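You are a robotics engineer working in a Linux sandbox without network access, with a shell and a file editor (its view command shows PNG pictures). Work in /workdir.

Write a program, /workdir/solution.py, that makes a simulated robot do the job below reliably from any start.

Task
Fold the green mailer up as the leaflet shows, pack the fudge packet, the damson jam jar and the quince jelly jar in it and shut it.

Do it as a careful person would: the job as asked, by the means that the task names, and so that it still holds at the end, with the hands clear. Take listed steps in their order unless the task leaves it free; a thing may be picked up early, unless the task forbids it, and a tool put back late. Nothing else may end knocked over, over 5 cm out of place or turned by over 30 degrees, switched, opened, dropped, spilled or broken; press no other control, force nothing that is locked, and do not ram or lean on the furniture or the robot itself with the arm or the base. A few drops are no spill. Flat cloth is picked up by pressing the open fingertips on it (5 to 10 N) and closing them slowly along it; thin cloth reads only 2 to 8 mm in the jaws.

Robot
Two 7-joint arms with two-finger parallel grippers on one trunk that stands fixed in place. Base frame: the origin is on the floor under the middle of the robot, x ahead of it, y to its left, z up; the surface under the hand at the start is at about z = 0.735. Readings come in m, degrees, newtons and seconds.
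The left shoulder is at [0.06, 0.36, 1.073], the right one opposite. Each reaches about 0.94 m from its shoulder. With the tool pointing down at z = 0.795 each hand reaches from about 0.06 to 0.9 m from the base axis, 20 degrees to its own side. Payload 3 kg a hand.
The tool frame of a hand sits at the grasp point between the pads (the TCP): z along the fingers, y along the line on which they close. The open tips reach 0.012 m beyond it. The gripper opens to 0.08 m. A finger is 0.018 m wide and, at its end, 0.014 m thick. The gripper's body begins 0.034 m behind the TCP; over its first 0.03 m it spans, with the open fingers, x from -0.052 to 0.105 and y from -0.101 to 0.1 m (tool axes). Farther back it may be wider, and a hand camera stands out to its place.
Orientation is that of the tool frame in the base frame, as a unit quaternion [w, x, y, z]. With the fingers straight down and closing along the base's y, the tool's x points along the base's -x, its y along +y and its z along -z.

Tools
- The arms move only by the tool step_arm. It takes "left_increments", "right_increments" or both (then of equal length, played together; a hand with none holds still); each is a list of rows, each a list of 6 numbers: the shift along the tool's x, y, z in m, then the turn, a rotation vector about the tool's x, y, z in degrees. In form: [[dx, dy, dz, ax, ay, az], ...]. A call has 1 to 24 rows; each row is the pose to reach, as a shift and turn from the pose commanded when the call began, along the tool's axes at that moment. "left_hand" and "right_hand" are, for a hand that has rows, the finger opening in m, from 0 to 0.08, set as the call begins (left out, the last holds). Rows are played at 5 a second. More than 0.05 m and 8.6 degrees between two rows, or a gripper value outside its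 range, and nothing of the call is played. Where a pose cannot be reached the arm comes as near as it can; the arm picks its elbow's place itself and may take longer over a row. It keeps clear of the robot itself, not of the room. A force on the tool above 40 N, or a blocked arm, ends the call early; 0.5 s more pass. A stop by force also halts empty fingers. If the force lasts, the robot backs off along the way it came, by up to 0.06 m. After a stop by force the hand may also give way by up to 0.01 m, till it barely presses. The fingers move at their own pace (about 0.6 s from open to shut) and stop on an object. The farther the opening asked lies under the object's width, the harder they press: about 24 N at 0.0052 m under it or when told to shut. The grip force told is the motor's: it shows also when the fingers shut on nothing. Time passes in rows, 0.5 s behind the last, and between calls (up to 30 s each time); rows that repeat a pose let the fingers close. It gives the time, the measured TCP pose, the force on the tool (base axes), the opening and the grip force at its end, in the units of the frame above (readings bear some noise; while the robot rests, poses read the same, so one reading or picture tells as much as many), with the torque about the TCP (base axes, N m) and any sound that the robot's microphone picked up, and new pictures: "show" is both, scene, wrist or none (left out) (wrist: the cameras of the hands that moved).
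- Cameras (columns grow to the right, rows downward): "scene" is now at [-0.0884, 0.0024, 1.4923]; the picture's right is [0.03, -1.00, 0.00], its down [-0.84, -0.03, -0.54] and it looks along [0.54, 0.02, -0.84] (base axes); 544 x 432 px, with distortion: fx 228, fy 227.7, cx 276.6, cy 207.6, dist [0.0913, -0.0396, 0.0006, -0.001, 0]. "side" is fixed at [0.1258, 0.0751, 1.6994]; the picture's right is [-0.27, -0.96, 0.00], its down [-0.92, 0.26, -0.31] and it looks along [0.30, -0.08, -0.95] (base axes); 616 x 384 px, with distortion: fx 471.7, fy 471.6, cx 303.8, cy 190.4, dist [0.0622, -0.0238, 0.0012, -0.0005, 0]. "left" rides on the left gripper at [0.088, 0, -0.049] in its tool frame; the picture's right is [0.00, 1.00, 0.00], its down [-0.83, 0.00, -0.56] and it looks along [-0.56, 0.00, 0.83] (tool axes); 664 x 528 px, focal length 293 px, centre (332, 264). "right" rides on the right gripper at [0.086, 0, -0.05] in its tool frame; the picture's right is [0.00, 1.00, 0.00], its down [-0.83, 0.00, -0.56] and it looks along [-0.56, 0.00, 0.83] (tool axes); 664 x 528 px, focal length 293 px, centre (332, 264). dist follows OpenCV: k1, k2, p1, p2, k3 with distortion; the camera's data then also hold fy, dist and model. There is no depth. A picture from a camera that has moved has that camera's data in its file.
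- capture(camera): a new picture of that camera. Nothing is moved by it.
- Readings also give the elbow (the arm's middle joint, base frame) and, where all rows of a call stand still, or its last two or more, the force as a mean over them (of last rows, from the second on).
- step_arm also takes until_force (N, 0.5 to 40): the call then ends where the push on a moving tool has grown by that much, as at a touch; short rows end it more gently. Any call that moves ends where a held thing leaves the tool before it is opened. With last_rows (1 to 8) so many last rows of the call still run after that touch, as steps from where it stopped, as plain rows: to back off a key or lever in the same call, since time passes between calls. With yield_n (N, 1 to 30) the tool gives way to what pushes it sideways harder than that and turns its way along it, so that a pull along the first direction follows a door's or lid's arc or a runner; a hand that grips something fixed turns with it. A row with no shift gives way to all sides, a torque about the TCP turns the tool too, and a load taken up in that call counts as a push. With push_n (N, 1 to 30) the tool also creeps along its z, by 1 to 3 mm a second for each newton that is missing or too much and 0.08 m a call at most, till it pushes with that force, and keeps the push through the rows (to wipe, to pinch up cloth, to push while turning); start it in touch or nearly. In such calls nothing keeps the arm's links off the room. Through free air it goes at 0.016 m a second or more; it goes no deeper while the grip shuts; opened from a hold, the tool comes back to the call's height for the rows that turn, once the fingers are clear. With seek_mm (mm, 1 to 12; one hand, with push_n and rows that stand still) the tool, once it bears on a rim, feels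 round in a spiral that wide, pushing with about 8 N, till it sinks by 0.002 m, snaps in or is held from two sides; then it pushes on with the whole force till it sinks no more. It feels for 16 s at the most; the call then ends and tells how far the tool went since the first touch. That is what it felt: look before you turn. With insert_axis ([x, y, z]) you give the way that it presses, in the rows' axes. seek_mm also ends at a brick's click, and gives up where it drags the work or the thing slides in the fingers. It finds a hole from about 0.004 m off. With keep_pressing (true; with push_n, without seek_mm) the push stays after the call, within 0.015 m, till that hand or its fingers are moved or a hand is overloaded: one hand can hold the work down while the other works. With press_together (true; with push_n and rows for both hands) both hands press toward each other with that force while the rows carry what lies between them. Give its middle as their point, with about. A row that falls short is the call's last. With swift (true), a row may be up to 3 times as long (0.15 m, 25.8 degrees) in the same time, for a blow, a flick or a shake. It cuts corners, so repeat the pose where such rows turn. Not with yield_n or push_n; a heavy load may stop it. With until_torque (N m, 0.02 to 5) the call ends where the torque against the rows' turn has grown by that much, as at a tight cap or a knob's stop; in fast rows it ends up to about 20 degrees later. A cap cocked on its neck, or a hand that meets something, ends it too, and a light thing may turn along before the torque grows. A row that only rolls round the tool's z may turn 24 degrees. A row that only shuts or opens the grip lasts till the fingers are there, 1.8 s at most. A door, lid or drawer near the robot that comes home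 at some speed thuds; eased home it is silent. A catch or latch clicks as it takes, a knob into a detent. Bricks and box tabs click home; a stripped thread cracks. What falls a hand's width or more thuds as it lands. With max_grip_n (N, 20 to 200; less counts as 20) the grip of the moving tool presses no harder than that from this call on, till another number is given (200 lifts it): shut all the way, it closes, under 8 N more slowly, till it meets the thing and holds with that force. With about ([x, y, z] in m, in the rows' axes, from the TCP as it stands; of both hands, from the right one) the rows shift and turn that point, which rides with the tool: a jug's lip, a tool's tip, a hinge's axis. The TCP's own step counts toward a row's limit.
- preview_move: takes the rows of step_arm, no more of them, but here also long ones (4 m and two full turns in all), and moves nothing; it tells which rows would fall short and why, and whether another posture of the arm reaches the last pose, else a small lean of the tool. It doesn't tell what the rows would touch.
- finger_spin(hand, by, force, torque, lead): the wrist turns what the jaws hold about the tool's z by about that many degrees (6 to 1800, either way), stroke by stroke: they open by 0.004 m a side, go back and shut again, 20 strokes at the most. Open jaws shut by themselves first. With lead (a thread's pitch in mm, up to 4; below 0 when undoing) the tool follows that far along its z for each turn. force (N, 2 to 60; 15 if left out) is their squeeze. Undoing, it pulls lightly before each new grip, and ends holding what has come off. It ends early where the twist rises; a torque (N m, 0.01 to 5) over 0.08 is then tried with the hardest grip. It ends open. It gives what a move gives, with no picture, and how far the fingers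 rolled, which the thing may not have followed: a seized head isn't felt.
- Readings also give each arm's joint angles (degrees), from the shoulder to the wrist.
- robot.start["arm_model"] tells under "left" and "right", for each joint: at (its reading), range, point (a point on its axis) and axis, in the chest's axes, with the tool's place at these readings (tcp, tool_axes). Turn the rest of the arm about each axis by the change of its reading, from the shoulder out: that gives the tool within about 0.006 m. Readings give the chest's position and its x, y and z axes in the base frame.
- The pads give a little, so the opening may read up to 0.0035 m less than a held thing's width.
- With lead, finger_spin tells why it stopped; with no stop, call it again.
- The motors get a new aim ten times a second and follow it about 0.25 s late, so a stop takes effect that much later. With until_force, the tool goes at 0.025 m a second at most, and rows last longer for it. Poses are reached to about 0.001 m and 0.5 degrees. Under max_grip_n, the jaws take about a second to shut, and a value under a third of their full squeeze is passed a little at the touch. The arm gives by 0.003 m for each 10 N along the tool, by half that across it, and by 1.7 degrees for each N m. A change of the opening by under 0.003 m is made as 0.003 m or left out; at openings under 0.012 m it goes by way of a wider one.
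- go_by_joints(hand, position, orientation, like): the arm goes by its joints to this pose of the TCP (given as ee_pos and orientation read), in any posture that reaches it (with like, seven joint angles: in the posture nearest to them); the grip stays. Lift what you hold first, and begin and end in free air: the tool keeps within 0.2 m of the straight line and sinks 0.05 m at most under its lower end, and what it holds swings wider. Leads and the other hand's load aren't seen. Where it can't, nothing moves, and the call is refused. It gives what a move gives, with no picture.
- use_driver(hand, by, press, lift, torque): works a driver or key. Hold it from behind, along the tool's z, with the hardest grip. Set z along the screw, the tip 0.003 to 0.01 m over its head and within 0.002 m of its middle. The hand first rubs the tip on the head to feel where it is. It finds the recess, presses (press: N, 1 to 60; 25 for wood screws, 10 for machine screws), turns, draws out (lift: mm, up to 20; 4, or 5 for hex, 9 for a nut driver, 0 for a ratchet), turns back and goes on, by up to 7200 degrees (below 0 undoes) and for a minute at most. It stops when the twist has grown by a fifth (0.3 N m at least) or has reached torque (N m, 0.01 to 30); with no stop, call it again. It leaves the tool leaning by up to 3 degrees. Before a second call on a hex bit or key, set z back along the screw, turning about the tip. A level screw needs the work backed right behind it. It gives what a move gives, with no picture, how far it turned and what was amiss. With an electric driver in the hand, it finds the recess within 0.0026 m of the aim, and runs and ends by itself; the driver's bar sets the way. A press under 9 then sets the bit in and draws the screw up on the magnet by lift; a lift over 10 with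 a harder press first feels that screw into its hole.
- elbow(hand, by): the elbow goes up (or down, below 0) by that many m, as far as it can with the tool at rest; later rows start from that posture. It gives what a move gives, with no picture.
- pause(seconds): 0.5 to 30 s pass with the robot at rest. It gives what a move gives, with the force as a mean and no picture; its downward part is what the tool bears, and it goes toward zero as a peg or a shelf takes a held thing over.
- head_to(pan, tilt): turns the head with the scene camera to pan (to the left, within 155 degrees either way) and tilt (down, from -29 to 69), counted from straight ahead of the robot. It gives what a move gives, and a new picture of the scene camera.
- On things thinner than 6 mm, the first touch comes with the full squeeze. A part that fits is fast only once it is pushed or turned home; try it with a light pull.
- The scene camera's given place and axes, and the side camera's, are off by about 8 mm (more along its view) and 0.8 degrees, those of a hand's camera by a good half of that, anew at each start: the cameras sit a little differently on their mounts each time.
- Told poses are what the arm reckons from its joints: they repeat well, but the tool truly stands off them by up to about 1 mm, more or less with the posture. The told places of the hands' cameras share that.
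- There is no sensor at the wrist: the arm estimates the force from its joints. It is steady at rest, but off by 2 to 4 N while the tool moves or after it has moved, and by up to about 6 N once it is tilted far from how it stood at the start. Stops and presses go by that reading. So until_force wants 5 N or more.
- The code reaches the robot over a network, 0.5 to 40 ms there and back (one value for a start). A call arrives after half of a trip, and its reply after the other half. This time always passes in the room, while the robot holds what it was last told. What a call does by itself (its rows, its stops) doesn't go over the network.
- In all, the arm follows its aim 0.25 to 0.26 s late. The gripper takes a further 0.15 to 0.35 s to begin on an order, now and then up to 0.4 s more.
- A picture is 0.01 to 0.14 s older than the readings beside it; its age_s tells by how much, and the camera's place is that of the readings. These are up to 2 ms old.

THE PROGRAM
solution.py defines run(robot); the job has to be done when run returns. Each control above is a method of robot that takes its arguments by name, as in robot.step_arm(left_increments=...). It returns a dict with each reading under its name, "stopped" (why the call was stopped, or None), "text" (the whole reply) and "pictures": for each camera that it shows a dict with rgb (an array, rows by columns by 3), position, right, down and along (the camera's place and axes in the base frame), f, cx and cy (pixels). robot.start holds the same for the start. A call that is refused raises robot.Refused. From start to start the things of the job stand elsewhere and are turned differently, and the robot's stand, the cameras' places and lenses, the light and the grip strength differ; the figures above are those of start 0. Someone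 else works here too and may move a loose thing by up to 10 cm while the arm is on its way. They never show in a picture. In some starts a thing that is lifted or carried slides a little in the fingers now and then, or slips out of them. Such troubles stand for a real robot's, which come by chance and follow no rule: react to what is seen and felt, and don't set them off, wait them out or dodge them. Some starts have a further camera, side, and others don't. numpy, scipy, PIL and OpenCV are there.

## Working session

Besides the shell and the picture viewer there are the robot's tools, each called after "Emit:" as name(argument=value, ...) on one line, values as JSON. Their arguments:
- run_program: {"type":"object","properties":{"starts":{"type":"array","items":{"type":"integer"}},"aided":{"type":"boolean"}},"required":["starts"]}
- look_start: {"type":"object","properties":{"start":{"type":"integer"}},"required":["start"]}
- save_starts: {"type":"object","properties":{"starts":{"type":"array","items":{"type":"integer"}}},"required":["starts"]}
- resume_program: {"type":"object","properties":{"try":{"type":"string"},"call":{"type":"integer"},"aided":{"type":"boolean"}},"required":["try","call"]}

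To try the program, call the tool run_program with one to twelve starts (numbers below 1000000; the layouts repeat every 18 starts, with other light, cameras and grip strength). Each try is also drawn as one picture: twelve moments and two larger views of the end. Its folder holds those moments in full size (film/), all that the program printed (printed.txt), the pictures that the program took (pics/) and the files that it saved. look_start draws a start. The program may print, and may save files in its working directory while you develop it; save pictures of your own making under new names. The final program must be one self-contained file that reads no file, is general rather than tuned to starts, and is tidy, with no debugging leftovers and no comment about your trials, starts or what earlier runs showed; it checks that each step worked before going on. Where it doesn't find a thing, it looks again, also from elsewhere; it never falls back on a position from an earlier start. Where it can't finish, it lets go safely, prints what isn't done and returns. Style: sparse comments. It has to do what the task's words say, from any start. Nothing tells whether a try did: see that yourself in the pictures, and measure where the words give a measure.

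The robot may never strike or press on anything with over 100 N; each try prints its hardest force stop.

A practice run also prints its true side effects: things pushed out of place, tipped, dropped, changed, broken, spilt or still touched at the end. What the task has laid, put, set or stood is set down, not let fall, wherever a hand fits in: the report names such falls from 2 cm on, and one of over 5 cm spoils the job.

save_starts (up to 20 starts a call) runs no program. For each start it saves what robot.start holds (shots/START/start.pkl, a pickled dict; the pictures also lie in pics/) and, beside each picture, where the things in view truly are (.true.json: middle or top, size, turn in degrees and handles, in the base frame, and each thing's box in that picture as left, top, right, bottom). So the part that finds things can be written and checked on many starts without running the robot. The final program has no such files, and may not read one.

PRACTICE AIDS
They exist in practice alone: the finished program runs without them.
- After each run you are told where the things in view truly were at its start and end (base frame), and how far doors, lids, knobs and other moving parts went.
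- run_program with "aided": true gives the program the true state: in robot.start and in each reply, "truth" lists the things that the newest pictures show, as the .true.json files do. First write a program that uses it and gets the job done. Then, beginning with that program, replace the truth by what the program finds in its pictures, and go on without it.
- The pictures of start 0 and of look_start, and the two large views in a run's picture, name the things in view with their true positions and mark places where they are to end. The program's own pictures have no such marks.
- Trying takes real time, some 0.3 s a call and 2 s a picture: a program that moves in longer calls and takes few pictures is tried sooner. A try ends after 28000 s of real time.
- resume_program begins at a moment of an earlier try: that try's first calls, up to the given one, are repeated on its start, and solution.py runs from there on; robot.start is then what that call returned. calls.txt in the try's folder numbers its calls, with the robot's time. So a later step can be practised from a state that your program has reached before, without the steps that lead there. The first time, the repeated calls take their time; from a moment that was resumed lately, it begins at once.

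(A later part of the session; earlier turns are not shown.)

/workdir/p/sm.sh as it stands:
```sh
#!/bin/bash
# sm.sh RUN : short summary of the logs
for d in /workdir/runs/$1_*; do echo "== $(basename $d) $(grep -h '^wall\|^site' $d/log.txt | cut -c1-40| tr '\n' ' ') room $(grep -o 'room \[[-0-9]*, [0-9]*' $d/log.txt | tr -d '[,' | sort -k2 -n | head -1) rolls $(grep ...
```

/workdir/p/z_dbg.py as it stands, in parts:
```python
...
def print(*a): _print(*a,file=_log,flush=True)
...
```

Emit:
run_program(starts=[27,28,30,31,33,34,35,43])

```text
start 27: the program ran to its end; ended at 911 s after 486 calls; force stops 0; side effects: none; picture: runs/155_start27/film.png
truly, at the start (base frame, m): green mailer middle [0.445, 0.136, 0.736], turned 106.0 degrees; fudge packet middle [0.4, -0.346, 0.744], turned -40.0 degrees; green mailer inside top [0.442, 0.135, 0.738], turned 106.0 degrees; damson jam jar middle [0.469, 0.361, 0.755], turned -94.0 degrees; quince jelly jar middle [0.351, 0.422, 0.755], turned -51.0 degrees; leaflet middle [0.78, 0.038, 0.868], turned -102.0 degrees; green mailer left inner wall middle [0.499, -0.048, 0.736], turned to -0.0 degrees (shut 90.0, open 0.0); green mailer left front ear middle [0.552, 0.053, 0.736], turned to -0.0 degrees (shut 90.0, open 0.0); green mailer left wall top middle [0.489, -0.015, 0.736], turned to -0.0 degrees (shut 90.0, open 0.0); green mailer left outer wall middle [0.48, 0.018, 0.736], turned to -0.0 degrees (shut 90.0, open 0.0); green mailer left back ear middle [0.4, 0.009, 0.736], turned to 0.0 degrees (shut 90.0, open 0.0); green mailer right inner wall middle [0.392, 0.319, 0.736], turned to -0.0 degrees (shut 90.0, open 0.0); green mailer front wall middle [0.522, 0.158, 0.736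], turned to 0.0 degrees (shut 90.0, open 0.0); green mailer right wall top middle [0.401, 0.287, 0.736], turned to -0.0 degrees (shut 90.0, open 0.0); green mailer right front ear middle [0.491, 0.262, 0.736], turned to -0.0 degrees (shut 90.0, open 0.0); green mailer right outer wall middle [0.411, 0.253, 0.736], turned to -0.0 degrees (shut 90.0, open 0.0)
truly, at the end (base frame, m): green mailer middle [0.469, 0.012, 0.736], turned 83.0 degrees; fudge packet middle [0.462, -0.028, 0.747], turned -5.0 degrees; green mailer inside top [0.465, 0.012, 0.738], turned 83.0 degrees; damson jam jar middle [0.456, 0.016, 0.758], turned -101.0 degrees; quince jelly jar middle [0.496, 0.043, 0.758], turned -104.0 degrees; green mailer right wall top middle [0.479, 0.099, 0.8], turned to 90.3 degrees (shut 90.0, open 0.0); green mailer left wall top middle [0.458, -0.075, 0.8], turned to 89.8 degrees (shut 90.0, open 0.0); green mailer right outer wall middle [0.48, 0.102, 0.768], turned to 89.6 degrees (shut 90.0, open 0.0); green mailer left outer wall middle [0.458, -0.078, 0.768], turned to 89.6 degrees (shut 90.0, open 0.0); green mailer right back ear middle [0.453, 0.102, 0.766], turned to 89.4 degrees (shut 90.0, open 0.0); green mailer left front ear middle [0.486, -0.078, 0.767], turned to 89.4 degrees (shut 90.0, open 0.0); green mailer right inner wall middle [0.479, 0.095, 0.769], turned to 89.1 degrees (shut 90.0, open 0.0); green mailer left lid wing middle [0.458, -0.067, 0.774], turned to 89.4 degrees (shut 90.0, open 0.0); green mailer left inner wall middle [0.459, -0.071, 0.769], turned to 89.6 degrees (shut 90.0, open 0.0); green mailer right lid wing middle [0.476, 0.086, 0.775], turned to 102.8 degrees (shut 90.0, open 0.0); green mailer right front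 ear middle [0.507, 0.096, 0.767], turned to 89.4 degrees (shut 90.0, open 0.0)
truly, parts that move: green mailer left inner wall turns from 90 (shut) to 0 (open) degrees: -0 at the start, -0 to 116.8 on the way, 89.6 at the end; green mailer left front ear turns from 90 (shut) to 0 (open) degrees: -0 at the start, -0 to 155.7 on the way, 89.4 at the end; green mailer left wall top turns from 90 (shut) to 0 (open) degrees: -0 at the start, -0.2 to 90 on the way, 89.8 at the end; green mailer left outer wall turns from 90 (shut) to 0 (open) degrees: -0 at the start, -0 to 112.2 on the way, 89.6 at the end; green mailer left back ear turns from 90 (shut) to 0 (open) degrees: 0 at the start, 0 to 134.5 on the way, 89.4 at the end; green mailer right inner wall turns from 90 (shut) to 0 (open) degrees: -0 at the start, -0 to 111.4 on the way, 89.1 at the end; green mailer front wall turns from 90 (shut) to 0 (open) degrees: 0 at the start, -13.4 to 104.5 on the way, 89.2 at the end; green mailer right wall top turns from 90 (shut) to 0 (open) degrees: -0 at the start, -0 to 99.2 on the way, 90.3 at the end
DONE

start 28: the program ran to its end; ended at 922 s after 490 calls; force stops 0; side effects: none; picture: runs/155_start28/film.png
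truly, at the start (base frame, m): green mailer middle [0.458, 0.021, 0.736], turned 76.0 degrees; fudge packet middle [0.352, -0.235, 0.744], turned -80.0 degrees; green mailer inside top [0.454, 0.022, 0.738], turned 76.0 degrees; damson jam jar middle [0.339, 0.285, 0.755], turned -125.0 degrees; quince jelly jar middle [0.351, 0.407, 0.755], turned -57.0 degrees; green mailer left back ear middle [0.356, -0.066, 0.736], turned to 0.0 degrees (shut 90.0, open 0.0); green mailer left outer wall middle [0.43, -0.098, 0.736], turned to -0.0 degrees (shut 90.0, open 0.0); green mailer back wall middle [0.38, 0.04, 0.736], turned to -0.0 degrees (shut 90.0, open 0.0); green mailer left wall top middle [0.422, -0.132, 0.736], turned to -0.0 degrees (shut 90.0, open 0.0); green mailer left front ear middle [0.51, -0.103, 0.736], turned to -0.0 degrees (shut 90.0, open 0.0); green mailer right inner wall middle [0.503, 0.207, 0.736], turned to -0.0 degrees (shut 90.0, open 0.0); green mailer left inner wall middle [0.414, -0.165, 0.736], turned to -0.0 degrees (shut 90.0, open 0.0); green mailer left lid wing middle [0.28, -0.041, 0.736], turned to 0.0 degrees (shut 90.0, open 0.0); green mailer front wall middle [0.536, 0.002, 0.736], turned to 0.0 degrees (shut 90.0, open 0.0); green mailer lid middle [0.303, 0.058, 0.736], turned to -0.0 degrees (shut 90.0, open 0.0); green mailer right wall top middle [0.495, 0.174, 0.736], turned to -0.0 degrees (shut 90.0, open 0.0)
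truly, at the end (base frame, m): green mailer middle [0.465, 0.009, 0.736], turned 83.0 degrees; fudge packet middle [0.461, -0.031, 0.747], turned 178.0 degrees; green mailer inside top [0.461, 0.01, 0.738], turned 83.0 degrees; damson jam jar middle [0.449, 0.012, 0.758], turned -131.0 degrees; quince jelly jar middle [0.487, 0.042, 0.758], turned -108.0 degrees; green mailer left wall top middle [0.455, -0.078, 0.8], turned to 88.8 degrees (shut 90.0, open 0.0); green mailer right wall top middle [0.475, 0.096, 0.8], turned to 90.2 degrees (shut 90.0, open 0.0); green mailer left outer wall middle [0.455, -0.081, 0.768], turned to 89.6 degrees (shut 90.0, open 0.0); green mailer right outer wall middle [0.476, 0.1, 0.768], turned to 89.6 degrees (shut 90.0, open 0.0); green mailer left front ear middle [0.483, -0.081, 0.767], turned to 89.4 degrees (shut 90.0, open 0.0); green mailer right back ear middle [0.448, 0.099, 0.766], turned to 89.4 degrees (shut 90.0, open 0.0); green mailer left lid wing middle [0.454, -0.07, 0.774], turned to 89.1 degrees (shut 90.0, open 0.0); green mailer left inner wall middle [0.456, -0.074, 0.769], turned to 90.5 degrees (shut 90.0, open 0.0); green mailer right inner wall middle [0.475, 0.093, 0.769], turned to 89.2 degrees (shut 90.0, open 0.0); green mailer right lid wing middle [0.472, 0.083, 0.775], turned to 102.9 degrees (shut 90.0, open 0.0); green mailer right front ear middle [0.503, 0.093, 0.767], turned to 89.5 degrees (shut 90.0, open 0.0)
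truly, parts that move: green mailer left back ear turns from 90 (shut) to 0 (open) degrees: 0 at the start, 0 to 135.3 on the way, 89.4 at the end; green mailer left outer wall turns from 90 (shut) to 0 (open) degrees: -0 at the start, -0 to 113 on the way, 89.6 at the end; green mailer back wall turns from 90 (shut) to 0 (open) degrees: -0 at the start, -0 to 115.6 on the way, 91.2 at the end; green mailer left wall top turns from 90 (shut) to 0 (open) degrees: -0 at the start, -0 to 90 on the way, 88.8 at the end; green mailer left front ear turns from 90 (shut) to 0 (open) degrees: -0 at the start, -0 to 156.7 on the way, 89.4 at the end; green mailer right inner wall turns from 90 (shut) to 0 (open) degrees: -0 at the start, -0 to 111.5 on the way, 89.2 at the end; green mailer left inner wall turns from 90 (shut) to 0 (open) degrees: -0 at the start, -0 to 118.8 on the way, 90.5 at the end; green mailer left lid wing turns from 90 (shut) to 0 (open) degrees: 0 at the start, -0.2 to 149.5 on the way, 89.1 at the end
DONE

start 30: the program ran to its end; ended at 943 s after 513 calls; force stops 1, the hardest at 51 N; side effects: none; picture: runs/155_start30/film.png
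truly, at the start (base frame, m): green mailer middle [0.546, 0.035, 0.736], turned 119.0 degrees; fudge packet middle [0.486, -0.326, 0.744], turned 70.0 degrees; green mailer inside top [0.543, 0.033, 0.738], turned 119.0 degrees; damson jam jar middle [0.48, 0.433, 0.755], turned -137.0 degrees; quince jelly jar middle [0.571, 0.271, 0.755], turned 5.0 degrees; green mailer right inner wall middle [0.452, 0.201, 0.736], turned to -0.0 degrees (shut 90.0, open 0.0); green mailer right wall top middle [0.469, 0.172, 0.736], turned to -0.0 degrees (shut 90.0, open 0.0); green mailer right front ear middle [0.561, 0.168, 0.736], turned to -0.0 degrees (shut 90.0, open 0.0); green mailer left back ear middle [0.531, -0.099, 0.736], turned to 0.0 degrees (shut 90.0, open 0.0); green mailer right outer wall middle [0.486, 0.141, 0.736], turned to -0.0 degrees (shut 90.0, open 0.0); green mailer left lid wing middle [0.458, -0.133, 0.736], turned to 0.0 degrees (shut 90.0, open 0.0); green mailer left wall top middle [0.623, -0.102, 0.736], turned to -0.0 degrees (shut 90.0, open 0.0); green mailer left inner wall middle [0.64, -0.132, 0.736], turned to -0.0 degrees (shut 90.0, open 0.0); green mailer left outer wall middle [0.606, -0.072, 0.736], turned to -0.0 degrees (shut 90.0, open 0.0); green mailer back wall middle [0.476, -0.005, 0.736], turned to -0.0 degrees (shut 90.0, open 0.0); green mailer lid middle [0.407, -0.044, 0.736], turned to -0.0 degrees (shut 90.0, open 0.0)
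truly, at the end (base frame, m): green mailer middle [0.463, 0.012, 0.736], turned 85.0 degrees; green mailer inside top [0.459, 0.012, 0.738], turned 85.0 degrees; quince jelly jar middle [0.446, 0.014, 0.758], turned 2.0 degrees; green mailer right wall top middle [0.47, 0.099, 0.8], turned to 90.2 degrees (shut 90.0, open 0.0); green mailer left wall top middle [0.456, -0.076, 0.8], turned to 89.4 degrees (shut 90.0, open 0.0); green mailer right outer wall middle [0.47, 0.103, 0.768], turned to 89.6 degrees (shut 90.0, open 0.0); green mailer left outer wall middle [0.456, -0.079, 0.768], turned to 89.6 degrees (shut 90.0, open 0.0); green mailer right back ear middle [0.443, 0.101, 0.766], turned to 89.4 degrees (shut 90.0, open 0.0); green mailer right inner wall middle [0.47, 0.095, 0.769], turned to 89.1 degrees (shut 90.0, open 0.0); green mailer left front ear middle [0.484, -0.078, 0.767], turned to 89.4 degrees (shut 90.0, open 0.0); green mailer right front ear middle [0.498, 0.097, 0.767], turned to 89.8 degrees (shut 90.0, open 0.0); green mailer right lid wing middle [0.467, 0.086, 0.775], turned to 102.9 degrees (shut 90.0, open 0.0); green mailer left lid wing middle [0.455, -0.067, 0.774], turned to 89.6 degrees (shut 90.0, open 0.0); green mailer left inner wall middle [0.456, -0.072, 0.769], turned to 89.9 degrees (shut 90.0, open 0.0); green mailer left back ear middle [0.429, -0.073, 0.766], turned to 89.4 degrees (shut 90.0, open 0.0); green mailer lid middle [0.463, 0.012, 0.797], turned to 91.5 degrees (shut 90.0, open 0.0)
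truly, parts that move: green mailer right inner wall turns from 90 (shut) to 0 (open) degrees: -0 at the start, -0 to 110.6 on the way, 89.1 at the end; green mailer right wall top turns from 90 (shut) to 0 (open) degrees: -0 at the start, -0.3 to 99.1 on the way, 90.2 at the end; green mailer right front ear turns from 90 (shut) to 0 (open) degrees: -0 at the start, -0 to 155.4 on the way, 89.8 at the end; green mailer left back ear turns from 90 (shut) to 0 (open) degrees: 0 at the start, 0 to 133.8 on the way, 89.4 at the end; green mailer right outer wall turns from 90 (shut) to 0 (open) degrees: -0 at the start, -0 to 112.6 on the way, 89.6 at the end; green mailer left lid wing turns from 90 (shut) to 0 (open) degrees: 0 at the start, -0.3 to 150.6 on the way, 89.6 at the end; green mailer left wall top turns from 90 (shut) to 0 (open) degrees: -0 at the start, -0 to 89.6 on the way, 89.4 at the end; green mailer left inner wall turns from 90 (shut) to 0 (open) degrees: -0 at the start, -0 to 116.9 on the way, 89.9 at the end
DONE

start 31: the program ran to its end; ended at 923 s after 490 calls; force stops 1, the hardest at 40 N; side effects: none; picture: runs/155_start31/film.png
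truly, at the start (base frame, m): green mailer middle [0.506, -0.043, 0.736], turned 88.0 degrees; fudge packet middle [0.384, -0.268, 0.744], turned -131.0 degrees; green mailer inside top [0.502, -0.042, 0.738], turned 88.0 degrees; damson jam jar middle [0.414, 0.221, 0.755], turned -154.0 degrees; quince jelly jar middle [0.655, 0.285, 0.755], turned -75.0 degrees; green mailer right inner wall middle [0.513, 0.149, 0.736], turned to -0.0 degrees (shut 90.0, open 0.0); green mailer right wall top middle [0.512, 0.115, 0.736], turned to -0.0 degrees (shut 90.0, open 0.0); green mailer left outer wall middle [0.501, -0.165, 0.736], turned to -0.0 degrees (shut 90.0, open 0.0); green mailer right front ear middle [0.589, 0.063, 0.736], turned to -0.0 degrees (shut 90.0, open 0.0); green mailer left wall top middle [0.5, -0.2, 0.736], turned to -0.0 degrees (shut 90.0, open 0.0); green mailer right outer wall middle [0.51, 0.08, 0.736], turned to -0.0 degrees (shut 90.0, open 0.0); green mailer left back ear middle [0.423, -0.148, 0.736], turned to 0.0 degrees (shut 90.0, open 0.0); green mailer left inner wall middle [0.499, -0.234, 0.736], turned to -0.0 degrees (shut 90.0, open 0.0); green mailer left front ear middle [0.581, -0.154, 0.736], turned to -0.0 degrees (shut 90.0, open 0.0); green mailer back wall middle [0.425, -0.04, 0.736], turned to -0.0 degrees (shut 90.0, open 0.0); green mailer front wall middle [0.586, -0.046, 0.736], turned to 0.0 degrees (shut 90.0, open 0.0)
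truly, at the end (base frame, m): green mailer middle [0.46, 0.005, 0.736], turned 85.0 degrees; fudge packet middle [0.458, -0.038, 0.747], turned 177.0 degrees; green mailer inside top [0.456, 0.005, 0.738], turned 85.0 degrees; damson jam jar middle [0.445, 0.006, 0.758], turned -159.0 degrees; green mailer left wall top middle [0.452, -0.083, 0.8], turned to 89.2 degrees (shut 90.0, open 0.0); green mailer right wall top middle [0.468, 0.092, 0.799], turned to 90.6 degrees (shut 90.0, open 0.0); green mailer left outer wall middle [0.452, -0.086, 0.768], turned to 89.6 degrees (shut 90.0, open 0.0); green mailer left front ear middle [0.48, -0.085, 0.767], turned to 89.4 degrees (shut 90.0, open 0.0); green mailer left lid wing middle [0.451, -0.075, 0.774], turned to 89.1 degrees (shut 90.0, open 0.0); green mailer left inner wall middle [0.453, -0.079, 0.769], turned to 90.2 degrees (shut 90.0, open 0.0); green mailer right outer wall middle [0.468, 0.095, 0.768], turned to 89.6 degrees (shut 90.0, open 0.0); green mailer left back ear middle [0.425, -0.08, 0.766], turned to 89.4 degrees (shut 90.0, open 0.0); green mailer right back ear middle [0.441, 0.095, 0.766], turned to 89.4 degrees (shut 90.0, open 0.0); green mailer right inner wall middle [0.468, 0.088, 0.769], turned to 88.7 degrees (shut 90.0, open 0.0); green mailer right front ear middle [0.496, 0.09, 0.767], turned to 89.4 degrees (shut 90.0, open 0.0); green mailer right lid wing middle [0.465, 0.079, 0.775], turned to 102.9 degrees (shut 90.0, open 0.0)
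truly, parts that move: green mailer right inner wall turns from 90 (shut) to 0 (open) degrees: -0 at the start, -0 to 113 on the way, 88.7 at the end; green mailer right wall top turns from 90 (shut) to 0 (open) degrees: -0 at the start, -0.2 to 99.2 on the way, 90.6 at the end; green mailer left outer wall turns from 90 (shut) to 0 (open) degrees: -0 at the start, -0 to 111.9 on the way, 89.6 at the end; green mailer right front ear turns from 90 (shut) to 0 (open) degrees: -0 at the start, -0 to 155.2 on the way, 89.4 at the end; green mailer left wall top turns from 90 (shut) to 0 (open) degrees: -0 at the start, -0 to 90.1 on the way, 89.2 at the end; green mailer right outer wall turns from 90 (shut) to 0 (open) degrees: -0 at the start, -0 to 111.9 on the way, 89.6 at the end; green mailer left back ear turns from 90 (shut) to 0 (open) degrees: 0 at the start, 0 to 133.1 on the way, 89.4 at the end; green mailer left inner wall turns from 90 (shut) to 0 (open) degrees: -0 at the start, -0 to 119.5 on the way, 90.2 at the end
DONE

start 33: the program ran to its end; ended at 962 s after 509 calls; force stops 0; side effects: none; picture: runs/155_start33/film.png
truly, at the start (base frame, m): green mailer middle [0.531, 0.182, 0.736], turned -79.0 degrees; fudge packet middle [0.539, -0.218, 0.744], turned 15.0 degrees; green mailer inside top [0.535, 0.182, 0.738], turned -79.0 degrees; damson jam jar middle [0.704, 0.391, 0.755], turned -158.0 degrees; quince jelly jar middle [0.403, 0.358, 0.755], turned 46.0 degrees; green mailer right inner wall middle [0.566, -0.006, 0.736], turned to -0.0 degrees (shut 90.0, open 0.0); green mailer right wall top middle [0.559, 0.027, 0.736], turned to -0.0 degrees (shut 90.0, open 0.0); green mailer right outer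 wall middle [0.553, 0.061, 0.736], turned to -0.0 degrees (shut 90.0, open 0.0); green mailer right back ear middle [0.628, 0.089, 0.736], turned to 0.0 degrees (shut 90.0, open 0.0); green mailer left front ear middle [0.433, 0.274, 0.736], turned to -0.0 degrees (shut 90.0, open 0.0); green mailer right front ear middle [0.473, 0.06, 0.736], turned to -0.0 degrees (shut 90.0, open 0.0); green mailer left wall top middle [0.502, 0.336, 0.736], turned to -0.0 degrees (shut 90.0, open 0.0); green mailer left outer wall middle [0.508, 0.302, 0.736], turned to -0.0 degrees (shut 90.0, open 0.0); green mailer left inner wall middle [0.496, 0.37, 0.736], turned to -0.0 degrees (shut 90.0, open 0.0); green mailer right lid wing middle [0.706, 0.11, 0.736], turned to 0.0 degrees (shut 90.0, open 0.0); green mailer front wall middle [0.452, 0.167, 0.736], turned to 0.0 degrees (shut 90.0, open 0.0)
truly, at the end (base frame, m): green mailer middle [0.466, 0.007, 0.736], turned 84.0 degrees; fudge packet middle [0.461, -0.036, 0.747], turned -3.0 degrees; damson jam jar middle [0.488, 0.036, 0.758], turned 152.0 degrees; quince jelly jar middle [0.45, 0.008, 0.758], turned 40.0 degrees; green mailer left wall top middle [0.457, -0.081, 0.8], turned to 89.0 degrees (shut 90.0, open 0.0); green mailer right wall top middle [0.475, 0.094, 0.799], turned to 90.5 degrees (shut 90.0, open 0.0); green mailer left outer wall middle [0.457, -0.084, 0.768], turned to 89.6 degrees (shut 90.0, open 0.0); green mailer left front ear middle [0.485, -0.083, 0.767], turned to 89.4 degrees (shut 90.0, open 0.0); green mailer left lid wing middle [0.456, -0.073, 0.774], turned to 89.0 degrees (shut 90.0, open 0.0); green mailer right outer wall middle [0.476, 0.097, 0.768], turned to 89.6 degrees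 (shut 90.0, open 0.0); green mailer left inner wall middle [0.458, -0.077, 0.769], turned to 90.4 degrees (shut 90.0, open 0.0); green mailer right back ear middle [0.448, 0.097, 0.766], turned to 89.4 degrees (shut 90.0, open 0.0); green mailer right inner wall middle [0.475, 0.09, 0.769], turned to 88.9 degrees (shut 90.0, open 0.0); green mailer left back ear middle [0.43, -0.078, 0.766], turned to 89.4 degrees (shut 90.0, open 0.0); green mailer right lid wing middle [0.472, 0.081, 0.775], turned to 102.9 degrees (shut 90.0, open 0.0); green mailer right front ear middle [0.503, 0.091, 0.767], turned to 89.4 degrees (shut 90.0, open 0.0)
truly, parts that move: green mailer right inner wall turns from 90 (shut) to 0 (open) degrees: -0 at the start, -0 to 112.1 on the way, 88.9 at the end; green mailer right wall top turns from 90 (shut) to 0 (open) degrees: -0 at the start, -0.2 to 99.4 on the way, 90.5 at the end; green mailer right outer wall turns from 90 (shut) to 0 (open) degrees: -0 at the start, -0.1 to 112.1 on the way, 89.6 at the end; green mailer right back ear turns from 90 (shut) to 0 (open) degrees: 0 at the start, 0 to 133.9 on the way, 89.4 at the end; green mailer left front ear turns from 90 (shut) to 0 (open) degrees: -0 at the start, -0 to 155.7 on the way, 89.4 at the end; green mailer right front ear turns from 90 (shut) to 0 (open) degrees: -0 at the start, -0 to 155.5 on the way, 89.4 at the end; green mailer left wall top turns from 90 (shut) to 0 (open) degrees: -0 at the start, -0.1 to 89.9 on the way, 89 at the end; green mailer left outer wall turns from 90 (shut) to 0 (open) degrees: -0 at the start, -0.3 to 112.2 on the way, 89.6 at the end
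DONE

start 34: the program ran to its end; ended at 930 s after 502 calls; force stops 0; side effects: none; picture: runs/155_start34/film.png
truly, at the start (base frame, m): green mailer middle [0.442, 0.046, 0.736], turned -92.0 degrees; fudge packet middle [0.611, -0.258, 0.744], turned 2.0 degrees; green mailer inside top [0.446, 0.046, 0.738], turned -92.0 degrees; damson jam jar middle [0.311, 0.271, 0.755], turned -126.0 degrees; quince jelly jar middle [0.505, 0.317, 0.755], turned 134.0 degrees; green mailer right lid wing middle [0.598, -0.061, 0.736], turned to 0.0 degrees (shut 90.0, open 0.0); green mailer right back ear middle [0.518, -0.065, 0.736], turned to 0.0 degrees (shut 90.0, open 0.0); leaflet middle [0.807, 0.079, 0.868], turned -89.0 degrees; green mailer tuck flap middle [0.676, 0.039, 0.736], turned to -0.0 degrees (shut 90.0, open 0.0); green mailer lid middle [0.601, 0.041, 0.736], turned to -0.0 degrees (shut 90.0, open 0.0); green mailer right wall top middle [0.437, -0.111, 0.736], turned to -0.0 degrees (shut 90.0, open 0.0); green mailer back wall middle [0.522, 0.044, 0.736], turned to -0.0 degrees (shut 90.0, open 0.0); green mailer right inner wall middle [0.436, -0.145, 0.736], turned to -0.0 degrees (shut 90.0, open 0.0); green mailer right outer wall middle [0.438, -0.077, 0.736], turned to -0.0 degrees (shut 90.0, open 0.0); green mailer left inner wall middle [0.447, 0.237, 0.736], turned to -0.0 degrees (shut 90.0, open 0.0); green mailer left lid wing middle [0.604, 0.144, 0.736], turned to 0.0 degrees (shut 90.0, open 0.0)
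truly, at the end (base frame, m): green mailer middle [0.463, 0.006, 0.736], turned 85.0 degrees; fudge packet middle [0.461, -0.035, 0.747], turned -3.0 degrees; green mailer inside top [0.459, 0.006, 0.738], turned 85.0 degrees; damson jam jar middle [0.447, 0.008, 0.758], turned -129.0 degrees; quince jelly jar middle [0.484, 0.038, 0.758], turned 84.0 degrees; green mailer left wall top middle [0.455, -0.081, 0.8], turned to 89.9 degrees (shut 90.0, open 0.0); green mailer right wall top middle [0.471, 0.093, 0.8], turned to 90.3 degrees (shut 90.0, open 0.0); green mailer left outer wall middle [0.454, -0.085, 0.768], turned to 89.6 degrees (shut 90.0, open 0.0); green mailer left front ear middle [0.483, -0.084, 0.767], turned to 89.4 degrees (shut 90.0, open 0.0); green mailer left lid wing middle [0.454, -0.073, 0.774], turned to 89.4 degrees (shut 90.0, open 0.0); green mailer left inner wall middle [0.455, -0.078, 0.769], turned to 89.5 degrees (shut 90.0, open 0.0); green mailer right outer wall middle [0.471, 0.097, 0.768], turned to 89.6 degrees (shut 90.0, open 0.0); green mailer right back ear middle [0.444, 0.096, 0.766], turned to 89.4 degrees (shut 90.0, open 0.0); green mailer left back ear middle [0.428, -0.079, 0.766], turned to 89.4 degrees (shut 90.0, open 0.0); green mailer right inner wall middle [0.471, 0.089, 0.769], turned to 89.1 degrees (shut 90.0, open 0.0); green mailer right front ear middle [0.499, 0.09, 0.767], turned to 89.8 degrees (shut 90.0, open 0.0)
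truly, parts that move: green mailer right lid wing turns from 90 (shut) to 0 (open) degrees: 0 at the start, 0 to 172 on the way, 103 at the end; green mailer right back ear turns from 90 (shut) to 0 (open) degrees: 0 at the start, 0 to 132.6 on the way, 89.4 at the end; green mailer tuck flap turns from 90 (shut) to 0 (open) degrees: -0 at the start, -0.5 to 114.3 on the way, 88.1 at the end; green mailer lid turns from 90 (shut) to 0 (open) degrees: -0 at the start, -1.9 to 91.5 on the way, 91.5 at the end; green mailer right wall top turns from 90 (shut) to 0 (open) degrees: -0 at the start, -0 to 99.3 on the way, 90.3 at the end; green mailer back wall turns from 90 (shut) to 0 (open) degrees: -0 at the start, -0 to 114.5 on the way, 91.2 at the end; green mailer right inner wall turns from 90 (shut) to 0 (open) degrees: -0 at the start, -0 to 112 on the way, 89.1 at the end; green mailer right outer wall turns from 90 (shut) to 0 (open) degrees: -0 at the start, -0.1 to 112 on the way, 89.6 at the end
DONE

start 35: the program ran to its end; ended at 955 s after 508 calls; force stops 0; side effects: none; picture: runs/155_start35/film.png
truly, at the start (base frame, m): green mailer middle [0.43, -0.011, 0.736], turned 144.0 degrees; fudge packet middle [0.54, -0.23, 0.744], turned 41.0 degrees; green mailer inside top [0.428, -0.014, 0.738], turned 144.0 degrees; damson jam jar middle [0.357, 0.265, 0.755], turned -58.0 degrees; quince jelly jar middle [0.308, 0.168, 0.755], turned -4.0 degrees; green mailer left inner wall middle [0.585, -0.124, 0.736], turned to -0.0 degrees (shut 90.0, open 0.0); green mailer left wall top middle [0.557, -0.104, 0.736], turned to -0.0 degrees (shut 90.0, open 0.0); green mailer left outer wall middle [0.529, -0.083,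 0.736], turned to -0.0 degrees (shut 90.0, open 0.0); green mailer left back ear middle [0.471, -0.139, 0.736], turned to 0.0 degrees (shut 90.0, open 0.0); green mailer left lid wing middle [0.419, -0.2, 0.736], turned to 0.0 degrees (shut 90.0, open 0.0); green mailer left front ear middle [0.565, -0.011, 0.736], turned to -0.0 degrees (shut 90.0, open 0.0); green mailer back wall middle [0.383, -0.076, 0.736], turned to -0.0 degrees (shut 90.0, open 0.0); leaflet middle [0.813, 0.021, 0.868], turned -91.0 degrees; green mailer lid middle [0.336, -0.139, 0.736], turned to -0.0 degrees (shut 90.0, open 0.0); green mailer front wall middle [0.478, 0.054, 0.736], turned to 0.0 degrees (shut 90.0, open 0.0); green mailer tuck flap middle [0.292, -0.2, 0.736], turned to -0.0 degrees (shut 90.0, open 0.0)
truly, at the end (base frame, m): green mailer middle [0.464, 0.01, 0.737], turned 85.0 degrees; fudge packet middle [0.458, -0.031, 0.747], turned 0.0 degrees; green mailer inside top [0.46, 0.01, 0.738], turned 85.0 degrees; damson jam jar middle [0.49, 0.041, 0.758], turned -107.0 degrees; quince jelly jar middle [0.448, 0.012, 0.758], turned -8.0 degrees; green mailer right wall top middle [0.472, 0.097, 0.799], turned to 94.9 degrees (shut 90.0, open 0.0); green mailer left wall top middle [0.456, -0.077, 0.8], turned to 88.7 degrees (shut 90.0, open 0.0); green mailer right outer wall middle [0.472, 0.101, 0.768], turned to 89.6 degrees (shut 90.0, open 0.0); green mailer left outer wall middle [0.456, -0.081, 0.768], turned to 89.6 degrees (shut 90.0, open 0.0); green mailer left front ear middle [0.484, -0.08, 0.767], turned to 89.4 degrees (shut 90.0, open 0.0); green mailer right back ear middle [0.445, 0.1, 0.766], turned to 89.4 degrees (shut 90.0, open 0.0);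 green mailer left lid wing middle [0.455, -0.07, 0.774], turned to 89.1 degrees (shut 90.0, open 0.0); green mailer right inner wall middle [0.472, 0.094, 0.768], turned to 84.9 degrees (shut 90.0, open 0.0); green mailer left inner wall middle [0.456, -0.074, 0.769], turned to 90.7 degrees (shut 90.0, open 0.0); green mailer right lid wing middle [0.469, 0.084, 0.775], turned to 102.9 degrees (shut 90.0, open 0.0); green mailer right front ear middle [0.5, 0.095, 0.767], turned to 89.5 degrees (shut 90.0, open 0.0)
truly, parts that move: green mailer left inner wall turns from 90 (shut) to 0 (open) degrees: -0 at the start, -0 to 119.3 on the way, 90.7 at the end; green mailer left wall top turns from 90 (shut) to 0 (open) degrees: -0 at the start, -0.3 to 89.7 on the way, 88.7 at the end; green mailer left outer wall turns from 90 (shut) to 0 (open) degrees: -0 at the start, -0.2 to 113.4 on the way, 89.6 at the end; green mailer left back ear turns from 90 (shut) to 0 (open) degrees: 0 at the start, 0 to 140.5 on the way, 89.4 at the end; green mailer left lid wing turns from 90 (shut) to 0 (open) degrees: 0 at the start, -0.2 to 150.4 on the way, 89.1 at the end; green mailer left front ear turns from 90 (shut) to 0 (open) degrees: -0 at the start, -0 to 157.4 on the way, 89.4 at the end; green mailer back wall turns from 90 (shut) to 0 (open) degrees: -0 at the start, -0 to 116.1 on the way, 91.2 at the end; green mailer lid turns from 90 (shut) to 0 (open) degrees: -0 at the start, -1.9 to 91.5 on the way, 91.5 at the end
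DONE

start 43: the program ran to its end; ended at 894 s after 472 calls; force stops 0; side effects: none; picture: runs/155_start43/film.png
truly, at the start (base frame, m): green mailer middle [0.478, 0.077, 0.736], turned -85.0 degrees; fudge packet middle [0.514, -0.33, 0.744], turned -1.0 degrees; green mailer inside top [0.482, 0.078, 0.738], turned -85.0 degrees; damson jam jar middle [0.391, 0.252, 0.755], turned -52.0 degrees; quince jelly jar middle [0.541, 0.461, 0.755], turned -59.0 degrees; green mailer right inner wall middle [0.494, -0.113, 0.736], turned to -0.0 degrees (shut 90.0, open 0.0); green mailer right lid wing middle [0.645, -0.012, 0.736], turned to 0.0 degrees (shut 90.0, open 0.0); green mailer right back ear middle [0.566, -0.025, 0.736], turned to 0.0 degrees (shut 90.0, open 0.0); green mailer right wall top middle [0.491, -0.079, 0.736], turned to -0.0 degrees (shut 90.0, open 0.0); green mailer right outer wall middle [0.488, -0.045, 0.736], turned to -0.0 degrees (shut 90.0, open 0.0); green mailer left inner wall middle [0.463, 0.268, 0.736], turned to -0.0 degrees (shut 90.0, open 0.0); green mailer left wall top middle [0.466, 0.234, 0.736], turned to -0.0 degrees (shut 90.0, open 0.0); green mailer lid middle [0.637, 0.09, 0.736], turned to -0.0 degrees (shut 90.0, open 0.0); green mailer back wall middle [0.559, 0.084, 0.736], turned to -0.0 degrees (shut 90.0, open 0.0); green mailer right front ear middle [0.408, -0.037, 0.736], turned to -0.0 degrees (shut 90.0, open 0.0); green mailer left outer wall middle [0.469, 0.2, 0.736], turned to -0.0 degrees (shut 90.0, open 0.0)
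truly, at the end (base frame, m): green mailer middle [0.468, 0.006, 0.736], turned 84.0 degrees; fudge packet middle [0.464, -0.036, 0.747], turned -3.0 degrees; green mailer inside top [0.464, 0.006, 0.738], turned 84.0 degrees; damson jam jar middle [0.49, 0.037, 0.758], turned -105.0 degrees; green mailer left wall top middle [0.459, -0.082, 0.8], turned to 89.0 degrees (shut 90.0, open 0.0); green mailer right wall top middle [0.477, 0.093, 0.8], turned to 90.3 degrees (shut 90.0, open 0.0); green mailer left outer wall middle [0.459, -0.085, 0.768], turned to 89.6 degrees (shut 90.0, open 0.0); green mailer left front ear middle [0.487, -0.084, 0.767], turned to 89.4 degrees (shut 90.0, open 0.0); green mailer left lid wing middle [0.458, -0.074, 0.774], turned to 89.1 degrees (shut 90.0, open 0.0); green mailer left inner wall middle [0.459, -0.078, 0.769], turned to 90.3 degrees (shut 90.0, open 0.0); green mailer right outer wall middle [0.477, 0.096, 0.768], turned to 89.6 degrees (shut 90.0, open 0.0); green mailer right back ear middle [0.45, 0.095, 0.766], turned to 89.4 degrees (shut 90.0, open 0.0); green mailer left back ear middle [0.432, -0.079, 0.766], turned to 89.4 degrees (shut 90.0, open 0.0); green mailer right inner wall middle [0.476, 0.089, 0.769], turned to 89.1 degrees (shut 90.0, open 0.0); green mailer right lid wing middle [0.474, 0.08, 0.775], turned to 103.0 degrees (shut 90.0, open 0.0); green mailer right front ear middle [0.505, 0.09, 0.767], turned to 89.5 degrees (shut 90.0, open 0.0)
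truly, parts that move: green mailer right inner wall turns from 90 (shut) to 0 (open) degrees: -0 at the start, -0 to 111.3 on the way, 89.1 at the end; green mailer right lid wing turns from 90 (shut) to 0 (open) degrees: 0 at the start, 0 to 172 on the way, 103 at the end; green mailer right back ear turns from 90 (shut) to 0 (open) degrees: 0 at the start, 0 to 134.2 on the way, 89.4 at the end; green mailer right wall top turns from 90 (shut) to 0 (open) degrees: -0 at the start, -0 to 99.3 on the way, 90.3 at the end; green mailer right outer wall turns from 90 (shut) to 0 (open) degrees: -0 at the start, -0.1 to 111.9 on the way, 89.6 at the end; green mailer left inner wall turns from 90 (shut) to 0 (open) degrees: -0 at the start, -0 to 118.4 on the way, 90.3 at the end; green mailer left wall top turns from 90 (shut) to 0 (open) degrees: -0 at the start, -0 to 89.8 on the way, 89 at the end; green mailer lid turns from 90 (shut) to 0 (open) degrees: -0 at the start, -1.8 to 91.5 on the way, 91.5 at the end
DONE
```

```bash
cd /workdir; p/sm.sh 155
```

```text
== 155_start27 wall -615.0 site 429.48584947638847 [470.  10.]  room room 95 416 rolls 4 shuts 2 minq see 0.87
pressed -8.371990890187163 True
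== 155_start28 wall -570.0 site 455.13064707889635 [470.  10.]  room room 47 421 rolls 5 shuts 2 minq see 0.85
  POSTURE [ 33.   1.   0. 152.  32.  35.  26.]
pressed -8.671990890187232 True
== 155_start30 wall -640.0 site 480 [470.  10.]  room room 117 444 rolls 9 shuts 2 minq see 0.85
  MSG 149 stopped in row 2 (left hand): the force on the tool passed its limit at 51 N (the readings are from after the stop); the commanded pose is now the measured one
pressed -8.77199089018714 True
== 155_start31 wall -605.0 site 447.0 [470.  10.]  room room 75 421 rolls 6 shuts 2 minq see 0.84
  MSG 199 stopped in row 16 (left hand): the force on the tool passed its limit at 40 N (the readings are from after the stop); the commanded pose is now the measured one
pressed -8.971990890187186 True
== 155_start33 wall -585.0 site 480 [470.  10.]  room room 59 440 rolls 8 shuts 2 minq see 0.85
  MSG 354 stopped in row 4 (right hand): the held thing left the tool; the commanded pose is now the measured one
down False r p=[-322 -104  53] F=[-1 -1 1] o=37 q=[ -20  32  23 120 -14  51 -166]
pressed -8.77199089018714 True
== 155_start34 wall -640.0 site 475.74804891531056 [470.  10.]  room room 112 431 rolls 6 shuts 2 minq see 0.84
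pressed -8.871990890187163 True
== 155_start35 wall -580.0 site 479.0 [470.  10.]  room room 54 437 rolls 6 shuts 2 minq see 0.78
pressed -8.671990890187232 True
== 155_start43 wall -600.0 site 480 [470.  10.]  room room 74 402 rolls 6 shuts 2 minq see 0.80
pressed -8.671990890187232 True
```

```bash
cd /workdir/runs; grep -B2 -A3 'MSG' 155_start30/log.txt 155_start31/log.txt 155_start33/log.txt | cut -d/ -f2 | cut -c9-150; sed -n '145,152p' 155_start30/calls.txt | tr '\n' ';'; echo; sed -n '194,201p' 155_start31/calls.txt| tr '\n' ';'; cd ..; python3 - <<'E'
import cv2,glob
f=sorted(glob.glob('runs/155_start43/pics/*left.png'))
print(f[:3])
a=cv2.imread(sorted(glob.glob('runs/155_start43/pics/*scene.png'))[1]); b=cv2.imread(f[-1])
E
ls *.png leaf* 2>/dev/null
```

```text
@ 125 crease_walls t=200 room [154, 71]
128 see 0.85 green  x=481 y=-30
  MSG 149 stopped in row 2 (left hand): the force on the tool passed its limit at 51 N (the readings are from after the stop); the commanded p
  l p=[21 84 18] F=[-2 0 4] o=60 q=[ 26 34  2 126 98 38 28]
  r p=[ 41 -50 96] F=[0 0 0] o=80 q=[ 31 22  0 130  5 27 25]
187 see 0.90 green  x=483 y=-29 front=75 back=59

@ 176 prepare_sides t=345 room [119, 112]
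184 see 0.90 green  x=470 y=11 yaw=90 front=62 back=57
  MSG 199 stopped in row 16 (left hand): the force on the tool passed its limit at 40 N (the readings are from after the stop); the commanded 
  l p=[115  1 63] F=[0 1 2] o=8 q=[ 12 25  3 139 94 54 19]
  r p=[-58 -71 43] F=[1 0 2] o=3 q=[ 2 42 24 109 24 49 -80]
206 see 0.84 green  x=468 y=8 yaw=91 front=61 back=48 fearR=83 bearR=80 outR=59 inR=7

345 take 105 0.88 fudge  x=557 y=-320
347 take 60 0.88 fudge  x=556 y=-320
  MSG 354 stopped in row 4 (right hand): the held thing left the tool; the commanded pose is now the measured one
  l p=[252 21 205] F=[0 0 0] o=50 q=[-27  4 18 146 69 72 32]
  r p=[-322 -104  53] F=[-1 -1 1] o=37 q=[ -20  32  23 120 -14  51 -166]
down False r p=[-322 -104  53] F=[-1 -1 1] o=37 q=[ -20  32  23 120 -14  51 -166]
145 219.5 s step_arm;146 220.2 s step_arm;147 220.9 s step_arm;148 225.2 s step_arm;149 226.1 s step_arm;150 227.2 s step_arm;151 229.5 s step_arm;152 230.8 s step_arm;
194 376.0 s step_arm;195 377.1 s step_arm;196 378.7 s step_arm;197 380.0 s step_arm;198 382.1 s step_arm;199 385.6 s step_arm;200 387.6 s step_arm;201 413.1 s pause;['runs/155_start43/pics/000_left.png', 'runs/155_start43/pics/007_left.png', 'runs/155_start43/pics/010_left.png']
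```

```bash
cd /workdir; ls; ls p; cat p/mk.py; wc -l p/*.py solution.py
```

```text
dev
p
pics
runs
shots
sol_155.py
solution.py
start0
a_base.py
b_flat.py
c_side.py
d_pack.py
dry.py
e_shut.py
ex.sh
log.txt
mk.py
off.py
sm.sh
t1.py
t2.py
t3.py
t4.py
t5.py
t6.py
t7.py
t8.py
v_eye.py
w_look.py
x1.py
x2.py
x3.py
x4.py
x9.py
x_item.py
xl.py
y_main.py
z_dbg.py
#!/usr/bin/env python3
"""mk.py [stop=STAGE] [run=N from=STAGE] [v=1] [x=extra.py]"""
import sys,json,glob
a=dict(x.split('=') for x in sys.argv[1:])
files='a_base v_eye w_look x_item b_flat c_side d_pack e_shut y_main z_dbg'.split()
s=''.join(open(f'/workdir/p/{f}.py').read() for f in files)
if 'x' in a: s+=open('/workdir/p/'+a['x']).read()
if 'stop' in a: s+=f"STOP={a['stop']!r}\n"
if 'v' in a: s+="VERBOSE=True\n"
if 'run' in a:
    d=glob.glob(f"/workdir/runs/{int(a['run']):03d}_"+('start'+a['s'] if 's' in a else '*'))[0]; S=json.load(open(d+'/states.json'))[a['from']]
    s+=f"RESUME={(a.get('as',a['from']),S)!r}\n"; print(d.split('/')[-1],S['call'])
open('/workdir/solution.py','w').write(s); compile(s,'s','exec')
   296 p/a_base.py
   138 p/b_flat.py
   217 p/c_side.py
    54 p/d_pack.py
    31 p/dry.py
   121 p/e_shut.py
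    13 p/mk.py
    32 p/off.py
    13 p/t1.py
    10 p/t2.py
    10 p/t3.py
     8 p/t4.py
     7 p/t5.py
    13 p/t6.py
     8 p/t7.py
     9 p/t8.py
   205 p/v_eye.py
   130 p/w_look.py
     1 p/x1.py
    14 p/x2.py
    25 p/x3.py
    17 p/x4.py
    22 p/x9.py
   115 p/x_item.py
    21 p/xl.py
    36 p/y_main.py
    92 p/z_dbg.py
  1404 solution.py
  3062 total
```

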